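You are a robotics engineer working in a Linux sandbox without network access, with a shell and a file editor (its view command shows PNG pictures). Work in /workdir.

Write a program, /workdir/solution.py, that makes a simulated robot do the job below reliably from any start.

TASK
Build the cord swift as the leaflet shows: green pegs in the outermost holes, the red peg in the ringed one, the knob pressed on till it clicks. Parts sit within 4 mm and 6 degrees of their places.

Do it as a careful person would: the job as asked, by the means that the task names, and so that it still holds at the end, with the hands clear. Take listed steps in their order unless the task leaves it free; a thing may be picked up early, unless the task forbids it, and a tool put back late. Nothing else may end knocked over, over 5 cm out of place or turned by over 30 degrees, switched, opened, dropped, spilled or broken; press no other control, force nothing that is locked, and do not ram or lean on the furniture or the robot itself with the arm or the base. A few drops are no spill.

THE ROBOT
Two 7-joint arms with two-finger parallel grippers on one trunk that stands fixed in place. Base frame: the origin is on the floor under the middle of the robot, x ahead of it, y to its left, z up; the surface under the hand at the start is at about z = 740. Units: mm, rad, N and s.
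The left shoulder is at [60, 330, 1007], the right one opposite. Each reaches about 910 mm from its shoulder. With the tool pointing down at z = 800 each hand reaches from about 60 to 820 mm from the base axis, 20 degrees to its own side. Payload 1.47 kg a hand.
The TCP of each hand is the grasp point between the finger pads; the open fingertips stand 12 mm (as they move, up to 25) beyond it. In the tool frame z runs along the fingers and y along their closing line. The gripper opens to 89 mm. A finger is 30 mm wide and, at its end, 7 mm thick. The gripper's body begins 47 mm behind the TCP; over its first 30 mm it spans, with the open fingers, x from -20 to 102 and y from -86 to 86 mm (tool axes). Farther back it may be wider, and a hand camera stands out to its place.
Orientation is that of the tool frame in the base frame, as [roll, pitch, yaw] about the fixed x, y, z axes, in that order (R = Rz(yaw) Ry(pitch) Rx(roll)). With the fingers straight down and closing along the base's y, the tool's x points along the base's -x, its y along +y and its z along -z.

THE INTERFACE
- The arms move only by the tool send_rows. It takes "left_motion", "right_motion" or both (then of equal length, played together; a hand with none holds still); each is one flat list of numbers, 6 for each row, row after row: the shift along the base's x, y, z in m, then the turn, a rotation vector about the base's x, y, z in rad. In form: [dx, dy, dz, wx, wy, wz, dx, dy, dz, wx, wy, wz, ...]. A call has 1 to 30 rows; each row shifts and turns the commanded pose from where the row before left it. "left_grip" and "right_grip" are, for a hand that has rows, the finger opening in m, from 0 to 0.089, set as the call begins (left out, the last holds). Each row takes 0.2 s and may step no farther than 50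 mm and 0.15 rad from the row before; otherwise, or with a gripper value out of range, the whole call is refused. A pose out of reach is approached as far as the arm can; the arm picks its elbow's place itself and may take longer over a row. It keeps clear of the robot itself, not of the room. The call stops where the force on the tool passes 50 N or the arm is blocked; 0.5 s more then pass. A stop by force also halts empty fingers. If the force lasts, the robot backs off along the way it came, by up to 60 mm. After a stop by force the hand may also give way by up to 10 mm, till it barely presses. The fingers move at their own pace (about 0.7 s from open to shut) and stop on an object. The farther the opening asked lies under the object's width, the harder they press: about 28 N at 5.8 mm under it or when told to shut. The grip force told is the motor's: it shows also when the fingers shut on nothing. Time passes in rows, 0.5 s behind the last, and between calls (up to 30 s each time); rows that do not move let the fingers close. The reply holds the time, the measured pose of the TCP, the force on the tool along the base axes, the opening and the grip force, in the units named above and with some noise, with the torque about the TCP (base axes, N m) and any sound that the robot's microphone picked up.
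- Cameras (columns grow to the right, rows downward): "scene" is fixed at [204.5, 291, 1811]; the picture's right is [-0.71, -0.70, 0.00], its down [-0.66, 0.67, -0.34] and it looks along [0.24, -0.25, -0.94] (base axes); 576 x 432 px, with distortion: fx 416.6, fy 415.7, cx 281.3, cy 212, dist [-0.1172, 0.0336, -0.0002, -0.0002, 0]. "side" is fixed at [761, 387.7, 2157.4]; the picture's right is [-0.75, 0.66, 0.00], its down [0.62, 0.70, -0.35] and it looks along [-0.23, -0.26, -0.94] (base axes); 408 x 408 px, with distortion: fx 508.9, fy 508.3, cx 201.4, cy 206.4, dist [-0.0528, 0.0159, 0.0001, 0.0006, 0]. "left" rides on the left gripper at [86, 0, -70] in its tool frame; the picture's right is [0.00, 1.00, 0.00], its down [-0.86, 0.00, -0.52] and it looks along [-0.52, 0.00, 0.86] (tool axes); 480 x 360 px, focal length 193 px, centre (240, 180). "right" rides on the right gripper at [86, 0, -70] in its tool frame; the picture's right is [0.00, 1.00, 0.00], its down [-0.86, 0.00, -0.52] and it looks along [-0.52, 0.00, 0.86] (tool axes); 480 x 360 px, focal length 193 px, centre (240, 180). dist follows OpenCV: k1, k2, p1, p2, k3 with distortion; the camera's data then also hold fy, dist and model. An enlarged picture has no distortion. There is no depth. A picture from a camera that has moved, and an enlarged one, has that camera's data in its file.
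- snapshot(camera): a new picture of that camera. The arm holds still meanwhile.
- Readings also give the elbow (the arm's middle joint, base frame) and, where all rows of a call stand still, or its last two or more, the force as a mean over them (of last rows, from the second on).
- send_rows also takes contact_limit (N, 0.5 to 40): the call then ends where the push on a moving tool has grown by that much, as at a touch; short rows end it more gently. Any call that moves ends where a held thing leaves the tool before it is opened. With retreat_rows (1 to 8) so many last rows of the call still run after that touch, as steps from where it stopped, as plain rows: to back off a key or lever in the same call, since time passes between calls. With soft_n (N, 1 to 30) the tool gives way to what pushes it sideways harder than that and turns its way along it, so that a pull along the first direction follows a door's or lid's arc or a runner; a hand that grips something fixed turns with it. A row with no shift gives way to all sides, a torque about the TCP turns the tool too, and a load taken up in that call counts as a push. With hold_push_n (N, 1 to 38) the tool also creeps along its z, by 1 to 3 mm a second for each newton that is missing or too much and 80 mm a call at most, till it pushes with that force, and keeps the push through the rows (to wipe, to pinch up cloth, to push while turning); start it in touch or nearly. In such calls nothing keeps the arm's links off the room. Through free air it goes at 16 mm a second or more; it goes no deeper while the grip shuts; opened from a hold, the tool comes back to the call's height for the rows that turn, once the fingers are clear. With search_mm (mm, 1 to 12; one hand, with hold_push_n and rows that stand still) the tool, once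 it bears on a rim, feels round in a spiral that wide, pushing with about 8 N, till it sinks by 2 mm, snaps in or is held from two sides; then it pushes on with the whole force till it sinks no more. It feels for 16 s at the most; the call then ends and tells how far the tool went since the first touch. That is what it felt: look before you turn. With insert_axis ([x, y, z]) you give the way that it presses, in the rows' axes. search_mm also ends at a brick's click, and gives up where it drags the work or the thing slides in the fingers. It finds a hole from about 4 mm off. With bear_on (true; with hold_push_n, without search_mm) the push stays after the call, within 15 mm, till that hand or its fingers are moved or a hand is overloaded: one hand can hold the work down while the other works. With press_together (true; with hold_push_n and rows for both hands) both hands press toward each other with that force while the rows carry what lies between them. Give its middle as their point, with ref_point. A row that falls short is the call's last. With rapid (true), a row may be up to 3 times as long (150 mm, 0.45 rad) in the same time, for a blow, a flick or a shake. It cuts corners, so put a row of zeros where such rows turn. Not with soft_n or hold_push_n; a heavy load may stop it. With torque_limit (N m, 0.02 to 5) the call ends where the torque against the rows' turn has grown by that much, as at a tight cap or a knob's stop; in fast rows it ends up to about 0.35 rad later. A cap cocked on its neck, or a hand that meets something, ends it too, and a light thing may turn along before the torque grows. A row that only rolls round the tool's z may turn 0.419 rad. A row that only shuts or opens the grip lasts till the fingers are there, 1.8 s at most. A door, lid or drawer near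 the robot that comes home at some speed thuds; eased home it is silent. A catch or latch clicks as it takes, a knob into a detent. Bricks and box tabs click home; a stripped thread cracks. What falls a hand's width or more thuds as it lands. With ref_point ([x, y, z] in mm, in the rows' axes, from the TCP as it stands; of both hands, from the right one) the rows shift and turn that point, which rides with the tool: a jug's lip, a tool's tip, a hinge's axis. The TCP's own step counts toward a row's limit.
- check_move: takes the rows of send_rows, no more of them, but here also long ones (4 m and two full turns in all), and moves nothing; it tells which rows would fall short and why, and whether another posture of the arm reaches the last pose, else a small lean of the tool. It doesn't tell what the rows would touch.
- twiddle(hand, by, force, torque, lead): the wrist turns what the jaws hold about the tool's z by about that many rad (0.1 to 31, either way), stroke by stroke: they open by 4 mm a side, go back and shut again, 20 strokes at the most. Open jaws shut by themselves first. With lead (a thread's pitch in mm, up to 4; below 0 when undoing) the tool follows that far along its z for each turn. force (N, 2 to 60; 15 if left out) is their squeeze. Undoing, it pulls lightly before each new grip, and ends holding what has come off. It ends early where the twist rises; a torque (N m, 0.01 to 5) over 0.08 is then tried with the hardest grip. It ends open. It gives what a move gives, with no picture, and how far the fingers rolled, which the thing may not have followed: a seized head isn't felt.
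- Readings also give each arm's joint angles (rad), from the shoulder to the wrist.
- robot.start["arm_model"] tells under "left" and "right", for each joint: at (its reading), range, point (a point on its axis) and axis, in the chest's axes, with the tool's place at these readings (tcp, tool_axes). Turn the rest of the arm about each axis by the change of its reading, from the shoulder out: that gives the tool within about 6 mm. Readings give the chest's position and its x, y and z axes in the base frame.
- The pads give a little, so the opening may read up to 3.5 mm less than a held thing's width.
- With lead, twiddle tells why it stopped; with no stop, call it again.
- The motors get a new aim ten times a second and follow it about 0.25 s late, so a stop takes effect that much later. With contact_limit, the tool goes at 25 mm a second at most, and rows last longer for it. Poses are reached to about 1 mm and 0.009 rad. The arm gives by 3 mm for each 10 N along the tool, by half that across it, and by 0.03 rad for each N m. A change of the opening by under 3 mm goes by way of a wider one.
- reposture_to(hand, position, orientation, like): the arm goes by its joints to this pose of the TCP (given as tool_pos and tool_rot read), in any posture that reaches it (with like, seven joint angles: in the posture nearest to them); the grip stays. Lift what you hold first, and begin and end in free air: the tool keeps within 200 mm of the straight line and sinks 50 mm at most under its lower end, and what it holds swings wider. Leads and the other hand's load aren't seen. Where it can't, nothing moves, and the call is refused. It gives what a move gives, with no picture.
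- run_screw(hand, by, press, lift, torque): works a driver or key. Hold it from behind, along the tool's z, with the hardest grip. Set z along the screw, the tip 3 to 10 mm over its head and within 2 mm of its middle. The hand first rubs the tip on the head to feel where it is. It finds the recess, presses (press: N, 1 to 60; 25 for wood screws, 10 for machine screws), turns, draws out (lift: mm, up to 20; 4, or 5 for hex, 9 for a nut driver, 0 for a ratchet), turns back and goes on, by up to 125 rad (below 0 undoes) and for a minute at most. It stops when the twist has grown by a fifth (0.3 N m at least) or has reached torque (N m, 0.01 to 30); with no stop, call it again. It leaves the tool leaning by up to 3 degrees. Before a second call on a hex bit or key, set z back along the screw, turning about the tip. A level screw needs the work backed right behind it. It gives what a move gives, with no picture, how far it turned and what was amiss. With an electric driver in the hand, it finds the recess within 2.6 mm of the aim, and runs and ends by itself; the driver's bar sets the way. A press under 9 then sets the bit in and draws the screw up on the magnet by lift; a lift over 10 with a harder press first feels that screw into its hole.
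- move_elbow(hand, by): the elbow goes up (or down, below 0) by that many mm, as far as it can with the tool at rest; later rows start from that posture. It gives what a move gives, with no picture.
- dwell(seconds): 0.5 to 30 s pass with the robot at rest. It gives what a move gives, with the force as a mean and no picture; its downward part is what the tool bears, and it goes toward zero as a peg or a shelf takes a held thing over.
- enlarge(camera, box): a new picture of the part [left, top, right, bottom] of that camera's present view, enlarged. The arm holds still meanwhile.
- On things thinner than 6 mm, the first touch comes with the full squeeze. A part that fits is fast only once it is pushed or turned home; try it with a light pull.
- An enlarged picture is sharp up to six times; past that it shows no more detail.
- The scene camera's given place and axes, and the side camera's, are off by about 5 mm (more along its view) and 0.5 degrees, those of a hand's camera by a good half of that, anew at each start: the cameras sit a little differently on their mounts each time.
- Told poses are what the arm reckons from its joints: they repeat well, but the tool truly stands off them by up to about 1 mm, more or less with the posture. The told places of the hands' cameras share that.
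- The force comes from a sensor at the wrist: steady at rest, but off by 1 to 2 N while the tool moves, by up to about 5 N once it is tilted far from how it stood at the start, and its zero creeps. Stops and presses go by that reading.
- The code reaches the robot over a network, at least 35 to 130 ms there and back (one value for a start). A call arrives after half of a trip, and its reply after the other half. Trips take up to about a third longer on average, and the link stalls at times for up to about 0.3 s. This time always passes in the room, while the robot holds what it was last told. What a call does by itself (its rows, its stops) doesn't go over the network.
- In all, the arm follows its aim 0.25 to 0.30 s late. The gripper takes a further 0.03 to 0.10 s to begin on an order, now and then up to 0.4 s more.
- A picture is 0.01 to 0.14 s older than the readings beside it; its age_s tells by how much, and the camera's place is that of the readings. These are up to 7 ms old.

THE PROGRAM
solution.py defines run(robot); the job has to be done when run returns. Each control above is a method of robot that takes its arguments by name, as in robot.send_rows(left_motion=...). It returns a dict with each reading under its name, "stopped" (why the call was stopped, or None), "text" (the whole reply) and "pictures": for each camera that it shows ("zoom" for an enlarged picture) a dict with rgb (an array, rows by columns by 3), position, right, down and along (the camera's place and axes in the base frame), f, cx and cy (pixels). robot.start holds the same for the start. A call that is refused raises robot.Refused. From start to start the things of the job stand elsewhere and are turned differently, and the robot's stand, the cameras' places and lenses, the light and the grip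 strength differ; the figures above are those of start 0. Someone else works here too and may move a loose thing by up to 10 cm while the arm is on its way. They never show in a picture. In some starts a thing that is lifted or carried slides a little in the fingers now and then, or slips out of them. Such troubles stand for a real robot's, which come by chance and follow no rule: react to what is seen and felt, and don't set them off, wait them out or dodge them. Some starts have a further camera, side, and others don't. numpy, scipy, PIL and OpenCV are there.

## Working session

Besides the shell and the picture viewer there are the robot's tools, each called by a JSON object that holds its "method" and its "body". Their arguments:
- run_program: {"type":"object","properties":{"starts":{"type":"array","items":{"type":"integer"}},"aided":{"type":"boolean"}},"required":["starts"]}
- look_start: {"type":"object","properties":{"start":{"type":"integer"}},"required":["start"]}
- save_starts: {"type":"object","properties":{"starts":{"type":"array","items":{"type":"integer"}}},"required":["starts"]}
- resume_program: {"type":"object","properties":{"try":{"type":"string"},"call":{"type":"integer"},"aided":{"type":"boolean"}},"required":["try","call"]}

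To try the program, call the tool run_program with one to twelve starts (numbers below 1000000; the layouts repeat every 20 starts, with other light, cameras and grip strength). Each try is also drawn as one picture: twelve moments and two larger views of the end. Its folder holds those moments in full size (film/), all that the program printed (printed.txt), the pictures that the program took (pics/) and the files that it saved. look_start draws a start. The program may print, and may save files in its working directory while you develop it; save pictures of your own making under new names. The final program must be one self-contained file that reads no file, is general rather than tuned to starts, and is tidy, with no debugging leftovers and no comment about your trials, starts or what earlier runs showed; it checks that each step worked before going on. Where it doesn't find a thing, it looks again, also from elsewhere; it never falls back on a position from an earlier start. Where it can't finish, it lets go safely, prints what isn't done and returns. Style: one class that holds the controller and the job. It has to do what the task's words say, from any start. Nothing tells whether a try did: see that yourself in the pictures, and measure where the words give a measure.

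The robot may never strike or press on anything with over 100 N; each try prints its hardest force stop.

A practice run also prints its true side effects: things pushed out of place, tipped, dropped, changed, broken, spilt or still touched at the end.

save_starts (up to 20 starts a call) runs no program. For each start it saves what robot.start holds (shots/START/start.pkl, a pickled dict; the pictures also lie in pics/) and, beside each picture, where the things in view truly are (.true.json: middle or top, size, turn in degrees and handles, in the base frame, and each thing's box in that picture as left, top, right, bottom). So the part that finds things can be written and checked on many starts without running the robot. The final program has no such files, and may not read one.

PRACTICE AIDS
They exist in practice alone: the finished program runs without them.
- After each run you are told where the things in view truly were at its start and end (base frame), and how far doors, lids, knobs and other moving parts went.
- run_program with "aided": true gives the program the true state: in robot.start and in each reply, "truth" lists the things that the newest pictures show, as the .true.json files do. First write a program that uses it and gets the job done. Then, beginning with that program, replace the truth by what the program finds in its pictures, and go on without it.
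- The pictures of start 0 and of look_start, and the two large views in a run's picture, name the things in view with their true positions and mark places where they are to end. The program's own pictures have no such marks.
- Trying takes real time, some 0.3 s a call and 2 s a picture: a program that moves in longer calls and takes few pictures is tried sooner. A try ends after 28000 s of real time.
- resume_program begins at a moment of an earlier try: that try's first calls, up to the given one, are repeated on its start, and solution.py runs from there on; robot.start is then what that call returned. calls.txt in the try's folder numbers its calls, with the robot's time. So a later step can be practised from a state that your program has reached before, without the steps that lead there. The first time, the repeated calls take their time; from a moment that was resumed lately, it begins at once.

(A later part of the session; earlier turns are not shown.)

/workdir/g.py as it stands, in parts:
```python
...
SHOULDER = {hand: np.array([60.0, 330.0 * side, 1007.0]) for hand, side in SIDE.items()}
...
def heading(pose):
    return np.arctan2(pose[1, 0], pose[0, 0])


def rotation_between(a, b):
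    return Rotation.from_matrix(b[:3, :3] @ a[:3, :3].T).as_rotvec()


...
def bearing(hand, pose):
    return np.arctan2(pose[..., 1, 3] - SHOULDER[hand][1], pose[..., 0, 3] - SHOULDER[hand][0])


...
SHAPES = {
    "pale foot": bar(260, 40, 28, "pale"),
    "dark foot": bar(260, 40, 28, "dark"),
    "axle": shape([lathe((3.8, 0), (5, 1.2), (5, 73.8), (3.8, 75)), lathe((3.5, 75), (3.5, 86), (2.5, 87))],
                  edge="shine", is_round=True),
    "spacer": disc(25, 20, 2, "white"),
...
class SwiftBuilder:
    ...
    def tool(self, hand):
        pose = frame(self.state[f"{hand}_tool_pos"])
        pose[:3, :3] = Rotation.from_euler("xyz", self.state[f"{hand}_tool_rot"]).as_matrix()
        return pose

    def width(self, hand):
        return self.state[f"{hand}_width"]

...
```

View /workdir/v/a.png

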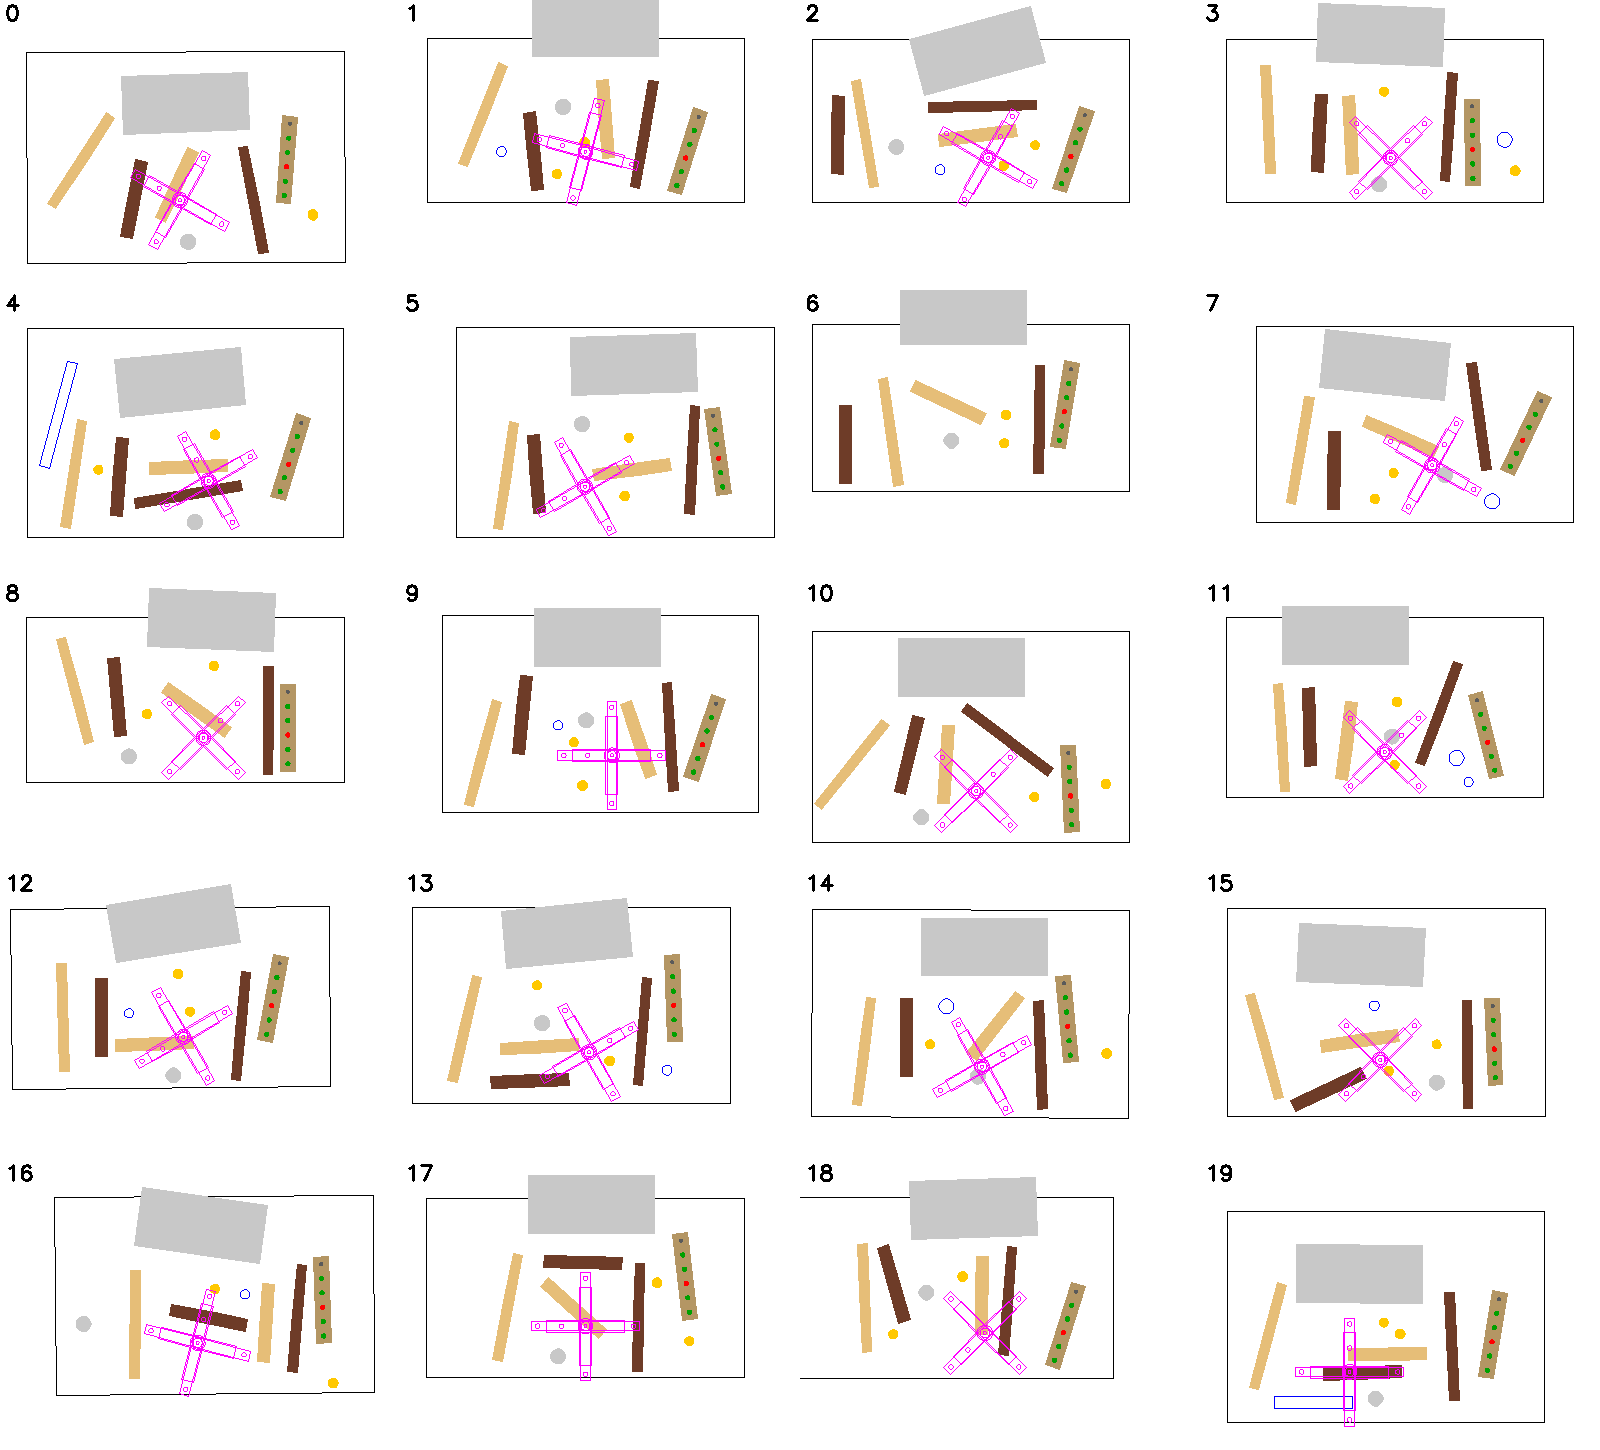

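```bash
cd /workdir && cat > dev.py <<'EOF'


# ======================= DEV =======================
import pickle, time, traceback
np.set_printoptions(precision=2, suppress=True, linewidth=220)
LOG=open('log.txt','w'); FITS=[]; VIEWS=[]
def log(*a): print(*a,file=LOG,flush=True)
NAMES={'pale swift foot':'pale foot','dark swift foot':'dark foot','pale swift arm':'pale arm','dark swift arm':'dark arm','white spacer':'spacer','brass collar':'collar','steel axle':'axle','yellow ball knob':'knob','short red peg':'red peg','peg block':'block','long green peg':'green'}
_fit=fit_outline
def fit_outline(form,pose,basis,sigma,views,covers,*a,**k):
    t=time.process_time(); r=_fit(form,pose,basis,sigma,views,covers,*a,**k); Q,q=r[:2]
    name=next((n for n,f in SHAPES.items() if f is form),'other')
    D=inv(basis)@Q@inv(pose)@basis
    log(f'    fit#{len(FITS)} {name} q={q:.2f} d={D[:3,3]} r={np.degrees(Rotation.from_matrix(D[:3,:3]).as_rotvec())} at={Q[:3,3]} yaw={np.degrees(heading(Q)):.1f} t={time.process_time()-t:.1f}')
    FITS.append(dict(name=name,form=form,pose=pose,basis=basis,sigma=sigma,views=[(v.id,list(v.covers)) for v in views],covers=covers,out=Q,share=q))
    return r
class Spy:
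    def __init__(s,robot): s.r=robot; s.n=0; s.start=robot.start; s.Refused=robot.Refused; s.truth=None
    def __getattr__(s,name):
        def call(**k):
            r=getattr(s.r,name)(**k); s.n+=1
            if 'truth' in r: s.truth=r['truth']
            extra=[l for l in r['text'].split('\n') if l and not l.startswith(('clock','left','right','chest','truth','stopped in','picture','camera'))] if name not in('snapshot','enlarge') else []
            if extra: log('    TEXT',s.n,extra)
            return r
        return call
class Dev(SwiftBuilder):
    def st(s,h): return f"#{s.robot.n} t={s.state['clock']} {h[0]} p={s.tool(h)[:3,3]} F={np.array(s.state[h+'_ft_force'])} w={s.width(h)}"
    def look(s,h,part=None):
        v=super().look(h,part); v.id=len(VIEWS)
        VIEWS.append(dict(rgb=v.rgb.astype('u1'),pose=v.pose,focal=v.focal,centre=v.centre,covers=list(v.covers),call=s.robot.n,truth=s.robot.truth,hand=h))
        n=getattr(s,'now',None)
        if s.robot.truth and n:
            for t in s.robot.truth:
                if NAMES.get(t['name'],'?') in n and (n[0]!='g' or norm(np.array(t['centre'][:2])-s.tool(h)[:2,3])<20): log('    truth',t['name'],t['centre'],t['yaw'],t['tilt'],t['foot_top_z'])
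        return v
    def send(s,h,path,grip=None,**k):
        ok=super().send(h,path,grip,**k); e=s.tool(h)-path[-1]; el=np.array(s.state[h+'_elbow'])-SHOULDER[h]; b=bearing(h,s.tool(h))
        side=-el[0]*np.sin(b)+el[1]*np.cos(b)
        if k or not ok or grip==0 or abs(side)>70: log('  ',s.st(h),k,f'e={e[:3,3]} r={np.degrees(rotation_between(path[-1],s.tool(h)))}','' if ok else 'STOP '+str(s.state['stopped'])[:70],f'ELBOW {side:.0f} {s.state[h+"_elbow"]}' if abs(side)>70 else '')
        return ok
    def take(s,n,g):
        s.now=n; log('TAKE',n,s.st(g.hand),f'cost {g.cost:.1f} tilt {np.arccos(min(1,-g.take[2,2])):.2f} at {g.take[:3,3]}'); return super().take(n,g)
    def leave(s,n,*a,**k):
        log('LEAVE',n,f'#{s.robot.n}'); return super().leave(n,*a,**k)
    def survey(s,*a,**k):
        s.now=None; log('SURVEY',f'#{s.robot.n}'); r=super().survey(*a,**k); log('  missing',[n for n in SHAPES if n not in s.pose]); return r
    def advance(s):
        try: return super().advance()
        except Exception as e: log('TROUBLE',repr(e),f'#{s.robot.n}'); print('trouble:',repr(e),f'#{s.robot.n}'); raise
def run(robot):
    B=Dev(Spy(robot)); t=time.time()
    try: B.run()
    except Exception: log(traceback.format_exc()); print(traceback.format_exc()[-300:])
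    finally:
        log('END',B.built,round(time.time()-t),round(time.process_time()))
        pickle.dump((VIEWS,FITS),open('fits.pkl','wb'))
EOF
cat > mk.sh <<'EOF'
cd /workdir; cat part1.py part2.py part3.py part4.py > g.py; cat g.py dev.py > solution.py
EOF
sh mk.sh
```

```text
(no output)
```

{"method": "run_program", "body": {"starts": [5], "aided": true}}

```text
start 5: the program ran to its end; ended at 128 s after 84 calls; force stops 0; side effects: swift foot is still touched; picture: runs/012_start5/film.png
truly, at the start (base frame, mm): pale swift foot middle [502.0, -105.0, 754.0], turned -82.0 degrees; dark swift foot middle [487.0, 215.0, 754.0], turned 5.0 degrees; white spacer middle [654.0, 62.0, 750.0], turned 74.0 degrees; pale swift arm middle [481.0, 316.0, 750.0], turned 171.0 degrees; dark swift arm middle [535.0, -306.0, 750.0], turned -3.0 degrees; long green peg middle [445.0, -407.0, 803.0], turned -82.0 degrees; long green peg middle [492.0, -400.0, 803.0], turned -82.0 degrees; long green peg middle [587.0, -387.0, 803.0], turned -82.0 degrees; long green peg middle [635.0, -381.0, 803.0], turned -82.0 degrees; short red peg middle [540.0, -394.0, 778.0], turned -82.0 degrees; brass collar middle [608.0, -93.0, 745.0], turned 17.0 degrees; steel axle middle [683.0, -374.0, 792.0], turned -82.0 degrees; yellow ball knob middle [414.0, -79.0, 754.0], turned 7.0 degrees; peg block middle [564.0, -391.0, 754.0], turned 8.0 degrees
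truly, at the end (base frame, mm): pale swift foot middle [525.0, 10.0, 754.0], turned -16.0 degrees; dark swift foot middle [529.0, 10.0, 797.0], turned 74.0 degrees; white spacer middle [654.0, 62.0, 750.0], turned 74.0 degrees; pale swift arm middle [481.0, 316.0, 750.0], turned 171.0 degrees; dark swift arm middle [535.0, -306.0, 750.0], turned -3.0 degrees; long green peg middle [445.0, -407.0, 803.0], turned -82.0 degrees; long green peg middle [492.0, -400.0, 803.0], turned -82.0 degrees; long green peg middle [587.0, -387.0, 803.0], turned -82.0 degrees; long green peg middle [635.0, -381.0, 803.0], turned -82.0 degrees; short red peg middle [540.0, -394.0, 778.0], turned -82.0 degrees; brass collar middle [608.0, -93.0, 745.0], turned 17.0 degrees; steel axle middle [683.0, -374.0, 792.0], turned -82.0 degrees; yellow ball knob middle [414.0, -79.0, 754.0], turned 7.0 degrees; cord swift leaflet middle [852.0, -112.0, 873.0], turned -89.0 degrees; peg block middle [564.0, -391.0, 754.0], turned 8.0 degrees
trouble: RuntimeError('the dark foot does not go on') #84
ion.py", line 1049, in leave
    log('LEAVE',n,f'#{s.robot.n}'); return super().leave(n,*a,**k)
                                           ~~~~~~~~~~~~~^^^^^^^^^^
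  File "solution.py", line 948, in leave
    raise RuntimeError(f"the {name} does not go on")
RuntimeError: the dark foot does not go on
```

```bash
cd /workdir; cut -c1-210 runs/012_start5/log.txt | head -150
```

```text
    fit#0 other q=0.83 d=[-0.01 -0.45  0.76] r=[ 0.  0. -0.] at=[ 558.76  299.35 1078.98] yaw=0.0 t=0.1
    fit#1 other q=0.99 d=[ 0.31 -0.07  0.33] r=[ 0.2   0.15 -0.34] at=[ 558.98  299.41 1078.54] yaw=0.1 t=0.1
    fit#2 other q=0.99 d=[1.83 1.91 4.8 ] r=[-0. -0.  0.] at=[ 559.92 -301.94 1074.79] yaw=0.4 t=0.1
    fit#3 other q=0.98 d=[ 0.02 -0.04  0.02] r=[-0.12 -0.07  0.11] at=[ 559.92 -301.91 1074.78] yaw=0.4 t=0.1
SURVEY #18
    fit#4 pale foot q=0.75 d=[0.92 1.29 0.72] r=[0.   0.   1.16] at=[ 502.39 -105.78  740.72] yaw=-82.7 t=0.3
    fit#5 pale foot q=0.61 d=[1.85 0.15 0.35] r=[0.   0.   0.98] at=[427.85 323.84 740.35] yaw=-8.8 t=0.1
    fit#6 dark foot q=0.83 d=[2.7  1.25 0.51] r=[ 0.    0.   -1.05] at=[488.57 214.51 740.51] yaw=4.6 t=0.1
    fit#7 dark foot q=0.33 d=[ 7.27 -0.06 -0.04] r=[-0.   -0.   -0.42] at=[ 487.26 -303.52  739.96] yaw=-4.0 t=0.1
    fit#8 pale arm q=0.67 d=[ 1.96 -2.72  0.51] r=[ 0.    0.   -1.09] at=[481.58 315.05 740.51] yaw=-8.6 t=0.1
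    fit#9 pale arm q=0.23 d=[ 3.03 -0.74  0.08] r=[-0.   -0.   -0.45] at=[ 594.11 -402.31  740.08] yaw=7.6 t=0.1
    fit#10 dark arm q=0.80 d=[0.7  0.24 0.5 ] r=[-0.    0.    0.15] at=[ 534.71 -305.79  740.5 ] yaw=-3.0 t=0.1
    fit#11 dark arm q=0.29 d=[ 4.69 -1.63  0.1 ] r=[-0.   -0.   -0.17] at=[ 592.87 -375.96  740.1 ] yaw=7.9 t=0.1
    fit#12 block q=0.72 d=[0.87 2.03 0.83] r=[0.  0.  0.3] at=[ 564.6  -390.88  740.83] yaw=7.8 t=0.1
    fit#13 spacer q=0.87 d=[ 0.37 -1.52  0.82] r=[ 0. -0. -0.] at=[654.37  61.48 740.82] yaw=-0.0 t=0.1
    fit#14 spacer q=0.14 d=[ 4.41 -1.62  0.15] r=[0. 0. 0.] at=[967.41 -61.62 740.15] yaw=0.0 t=0.1
    fit#15 collar q=0.29 d=[-1.66 -2.09  0.49] r=[ 0.    0.   -0.02] at=[412.34 -83.09 740.49] yaw=-0.0 t=0.1
    fit#16 collar q=0.80 d=[-0.88 -0.29  0.84] r=[ 0.   -0.    0.03] at=[608.12 -93.29 740.84] yaw=0.0 t=0.1
    fit#17 knob q=0.90 d=[-2.77 -1.19  0.96] r=[0. 0. 0.] at=[414.23 -79.19 740.96] yaw=0.0 t=0.1
    fit#18 knob q=0.19 d=[-1.57 -0.37 -0.04] r=[-0. -0.  0.] at=[ 961.43 -309.37  739.96] yaw=0.0 t=0.0
  missing []
TAKE pale foot #34 t=47.1 l p=[ 430.   318.8 1079.9] F=[ 0.   0.5 -0.5] w=39.6 cost 3.7 tilt 0.00 at [ 0.    0.   27.89]
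    truth pale swift foot [502.0, -105.0, 754.0] -82.0 0 [740.0, 768.0]
    fit#19 pale foot q=0.93 d=[ 0.91 -0.21  0.94] r=[-0.   -0.    0.23] at=[ 502.3  -106.7   741.67] yaw=-82.4 t=0.1
   #38 t=68.1 l p=[ 502.3 -107.1  778.4] F=[-0.2  0.2  0. ] w=52.4 {'contact_limit': 5} e=[ 0.   -0.4   0.84] r=[ 0.17  0.05 -0.07]  
   #39 t=69.3 l p=[ 503.  -106.9  769.6] F=[-0.1  0.3 -0.4] w=52.4 {'contact_limit': 5} e=[ 0.7  -0.2   0.04] r=[-0.54  0.14 -0.07]  
   #40 t=70.9 l p=[ 502.9 -107.1  769.7] F=[0.2 0.2 0. ] w=40.0 {} e=[-0.1 -0.2  0.1] r=[ 0.   -0.    0.52]  
LEAVE pale foot #41
    truth pale swift foot [524.0, 12.0, 784.0] -16.0 1 [768.0, 799.0]
    fit#20 pale foot q=0.82 d=[-0.34 -0.43  0.23] r=[-0.02 -0.47  0.15] at=[525.06  11.8  770.78] yaw=-15.6 t=0.1
   #45 t=77.6 l p=[526.1  10.6 774.2] F=[ 0.   0.4 -1.8] w=40.0 {'contact_limit': 8} e=[-0.02  0.08  0.08] r=[ 0.16 -0.09 -0.04]  
   #46 t=78.6 l p=[525.8  10.3 769.7] F=[-0.6  0.6 -1.8] w=40.0 {'contact_limit': 8} e=[-0.32 -0.22  0.08] r=[ 0.16 -0.09 -0.04]  
   #47 t=79.6 l p=[526.   10.2 769.6] F=[ 0.2  0.1 -1.9] w=40.0 {'contact_limit': 8} e=[-0.12 -0.32 11.48] r=[-0.12 -0.02 -0.16] STOP stopped in row 2 (left hand): the force on the tool changed by as much 
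    truth pale swift foot [524.0, 11.0, 754.0] -15.0 0 [740.0, 768.0]
    fit#21 pale foot q=0.93 d=[ 0.67 -0.43  1.73] r=[-0. -0. -0.] at=[526.42  10.03 743.2 ] yaw=-15.2 t=0.1
TAKE dark foot #50 t=83.0 r p=[ 429.3 -319.7 1080.7] F=[-0.2  0.4 -0.7] w=39.6 cost 4.6 tilt 0.00 at [-56.     0.    27.89]
    truth dark swift foot [487.0, 215.0, 754.0] 5.0 0 [740.0, 768.0]
    fit#22 dark foot q=0.96 d=[ 2.38 -0.15  0.5 ] r=[-0.    0.    0.05] at=[490.95 214.55 741.01] yaw=4.6 t=0.1
   #56 t=94.8 r p=[435.5 210.3 775.9] F=[-0.2  0.4 -0.8] w=52.8 {'contact_limit': 5} e=[ 0.36  0.27 -1.  ] r=[-0.04  0.23 -0.11]  
   #57 t=95.8 r p=[435.1 210.3 769.5] F=[0.1 0.5 0. ] w=52.8 {'contact_limit': 5} e=[-0.04  0.27  0.6 ] r=[ 0.22 -0.15 -0.05]  
   #58 t=97.6 r p=[434.9 209.8 769.1] F=[0.3 0.4 0.4] w=40.0 {} e=[-0.2 -0.5 -0.4] r=[-0.11 -0.01 -0.  ]  
LEAVE dark foot #59
   #60 t=102.6 r p=[511.4 -43.1 829.3] F=[ 0.  -0.1 -2. ] w=40.0 {} e=[-0.37  0.92  0.21] r=[-0.13 -0.06 -0.41]  ELBOW -79 [237.1, -311.1, 1245.0]
    truth dark swift foot [525.0, 8.0, 814.0] 75.0 0 [799.0, 828.0]
    fit#23 dark foot q=0.69 d=[-0.91 -0.06  0.32] r=[ 0.   -0.73  0.1 ] at=[526.2    9.69 800.26] yaw=74.3 t=0.1
    fit#24 other q=0.81 d=[1.63 0.66 0.61] r=[0.   0.   0.07] at=[528.17  10.24 743.82] yaw=-15.1 t=0.0
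    fit#25 pale foot q=0.81 d=[0.05 0.01 0.05] r=[0. 0. 0.] at=[528.22  10.24 743.87] yaw=-15.1 t=0.0
   #62 t=103.6 r p=[514.1 -43.5 811.8] F=[-0.1  0.4 -2. ] w=40.0 {} e=[ 0.22 -0.39 -0.29] r=[-0.02  0.11  0.28]  ELBOW -83 [246.2, -311.1, 1239.0]
   #63 t=104.6 r p=[513.9 -42.8 805.8] F=[ 0.1  0.4 -2. ] w=40.0 {'contact_limit': 8} e=[ 0.02  0.31 -0.29] r=[-0.02  0.11  0.28]  ELBOW -84 [249.0, -310.1, 1236.0]
   #64 t=105.6 r p=[514.  -43.1 801.5] F=[ 0.3  0.4 -2.1] w=40.0 {'contact_limit': 8} e=[ 0.12  0.01 -0.09] r=[ 0.51  0.08 -0.29]  ELBOW -85 [249.9, -310.8, 1235.1]
   #65 t=107.7 r p=[514.6 -42.8 781.7] F=[ 0.   0.  -2.4] w=40.0 {'contact_limit': 8} e=[ 0.72  0.31 19.61] r=[ 0.05 -0.52 -0.3 ] STOP stopped in row 8 (right hand): the force on the tool changed by as muc ELBO
   #66 t=108.9 r p=[514.2 -43.6 810.2] F=[ 0.2  0.3 -2.1] w=40.0 {} e=[-0.4  -0.8   0.11] r=[-0.12  0.64  0.01]  ELBOW -82 [246.1, -309.9, 1239.0]
   #67 t=110.0 r p=[513.8 -43.7 835.5] F=[ 0.2  0.  -2.1] w=40.0 {} e=[-0.4 -0.1  0.3] r=[0.03 0.11 0.  ]  ELBOW -77 [234.0, -311.8, 1247.0]
   #68 t=110.8 r p=[514.5 -43.  835. ] F=[ 0.1  0.2 -2.3] w=40.0 {} e=[ 0.62  0.11 -0.2 ] r=[ 0.15 -0.13  0.28]  ELBOW -78 [233.9, -311.9, 1248.0]
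   #69 t=111.8 r p=[513.5 -43.  830.2] F=[ 0.   0.3 -1.9] w=40.0 {} e=[-0.38  0.11  0.11] r=[-0.1  -0.18 -0.18]  ELBOW -78 [236.0, -310.9, 1246.1]
    truth dark swift foot [527.0, 8.0, 817.0] 75.0 2 [799.0, 834.0]
    fit#26 dark foot q=0.74 d=[-2.4  -0.06 -0.07] r=[-0.01  0.97  0.15] at=[527.61   8.18 802.91] yaw=74.6 t=0.1
    fit#27 other q=0.83 d=[ 0.37 -2.02  0.44] r=[ 0.    0.   -0.93] at=[528.04   8.19 744.31] yaw=-16.0 t=0.0
    fit#28 pale foot q=0.83 d=[0.03 0.01 0.03] r=[ 0.  0. -0.] at=[528.07   8.19 744.34] yaw=-16.0 t=0.0
   #71 t=113.0 r p=[514.  -42.2 811.9] F=[ 0.3  0.5 -1.9] w=40.0 {} e=[ 0.36  0.24 -0.59] r=[-0.18 -0.05 -0.02]  ELBOW -79 [246.2, -305.9, 1238.1]
   #72 t=114.2 r p=[513.5 -42.6 806.6] F=[ 0.3  0.4 -2. ] w=40.0 {'contact_limit': 8} e=[-0.14 -0.16  0.11] r=[-0.18 -0.05 -0.02]  ELBOW -80 [248.0, -306.1, 1237.0]
   #73 t=115.2 r p=[513.6 -42.5 802.6] F=[ 0.4  0.4 -2.1] w=40.0 {'contact_limit': 8} e=[-0.04 -0.06  0.61] r=[ 0.35 -0.07  0.09]  ELBOW -81 [248.8, -306.8, 1236.1]
   #74 t=117.3 r p=[513.8 -42.1 782.2] F=[ 0.9  0.4 -1.4] w=40.0 {'contact_limit': 8} e=[ 0.16  0.34 19.71] r=[ 0.27  0.08 -0.02] STOP stopped in row 8 (right hand): the force on the tool changed by as muc ELBO
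   #75 t=118.5 r p=[514.1 -42.3 810.3] F=[-0.1  0.7 -1.9] w=40.0 {} e=[ 0.3  -0.2  -0.19] r=[-0.18 -0.01  0.  ]  ELBOW -79 [246.1, -305.9, 1237.8]
   #76 t=119.8 r p=[513.4 -42.5 835.1] F=[ 0.3  0.4 -1.9] w=40.0 {} e=[-0.7 -0.2 -0.2] r=[-0. -0. -0.]  ELBOW -75 [235.0, -307.9, 1247.0]
   #77 t=120.5 r p=[513.2 -42.4 835.4] F=[ 0.2  0.4 -2.1] w=40.0 {} e=[-0.44  0.04  0.1 ] r=[ 0.12  0.18 -0.02]  ELBOW -75 [235.0, -307.9, 1247.0]
   #78 t=121.4 r p=[513.5 -42.1 830.5] F=[ 0.2  0.4 -1.9] w=40.0 {} e=[-0.14  0.34  0.01] r=[ 0.12  0.18 -0.02]  ELBOW -75 [236.9, -307.0, 1245.0]
    truth dark swift foot [527.0, 9.0, 816.0] 74.0 1 [801.0, 832.0]
    fit#29 dark foot q=0.72 d=[-0.31 -0.26  0.22] r=[-0.02  0.39 -0.13] at=[527.46   8.49 802.55] yaw=74.1 t=0.1
    fit#30 other q=0.80 d=[0.11 0.92 0.44] r=[ 0.    0.   -0.01] at=[528.43   9.05 744.78] yaw=-16.0 t=0.0
    fit#31 pale foot q=0.80 d=[0.03 0.01 0.04] r=[ 0.  0. -0.] at=[528.46   9.05 744.82] yaw=-16.0 t=0.0
   #80 t=122.3 r p=[514.8 -41.1 813.3] F=[ 0.1  0.8 -1.7] w=40.0 {} e=[0.42 0.17 0.12] r=[-0.1  -0.33  0.12]  ELBOW -77 [245.0, -303.8, 1239.0]
   #81 t=123.3 r p=[514.4 -41.5 807. ] F=[ 0.1  0.2 -2. ] w=40.0 {'contact_limit': 8} e=[ 0.02 -0.23 -0.18] r=[-0.13 -0.2   0.12]  ELBOW -79 [247.9, -304.1, 1236.1]
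   #82 t=124.3 r p=[514.1 -41.5 802.7] F=[ 0.3  0.3 -1.9] w=40.0 {'contact_limit': 8} e=[-0.28 -0.23  0.02] r=[0.15 0.15 0.11]  ELBOW -80 [250.0, -303.9, 1234.0]
   #83 t=126.3 r p=[514.7 -41.2 782.4] F=[ 0.2  0.3 -2. ] w=40.0 {'contact_limit': 8} e=[ 0.32  0.07 19.22] r=[-0.09  0.33  0.17] STOP stopped in row 7 (right hand): the force on the tool changed by as muc ELBO
   #84 t=127.5 r p=[514.9 -41.1 811.2] F=[-0.3  0.  -2.2] w=40.0 {} e=[0.2  0.1  0.02] r=[-0.03 -0.11  0.  ]  ELBOW -77 [247.0, -303.0, 1237.1]
TROUBLE RuntimeError('the dark foot does not go on') #84
Traceback (most recent call last):
  File "solution.py", line 1057, in run
    try: B.run()
         ~~~~~^^
  File "solution.py", line 998, in run
    self.advance()
    ~~~~~~~~~~~~^^
  File "solution.py", line 1053, in advance
    try: return super().advance()
                ~~~~~~~~~~~~~~~^^
  File "solution.py", line 985, in advance
    self.leave(name, grasp)
    ~~~~~~~~~~^^^^^^^^^^^^^
  File "solution.py", line 1049, in leave
    log('LEAVE',n,f'#{s.robot.n}'); return super().leave(n,*a,**k)
                                           ~~~~~~~~~~~~~^^^^^^^^^^
  File "solution.py", line 948, in leave
    raise RuntimeError(f"the {name} does not go on")
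RuntimeError: the dark foot does not go on

END ['pale foot'] 165 16
```

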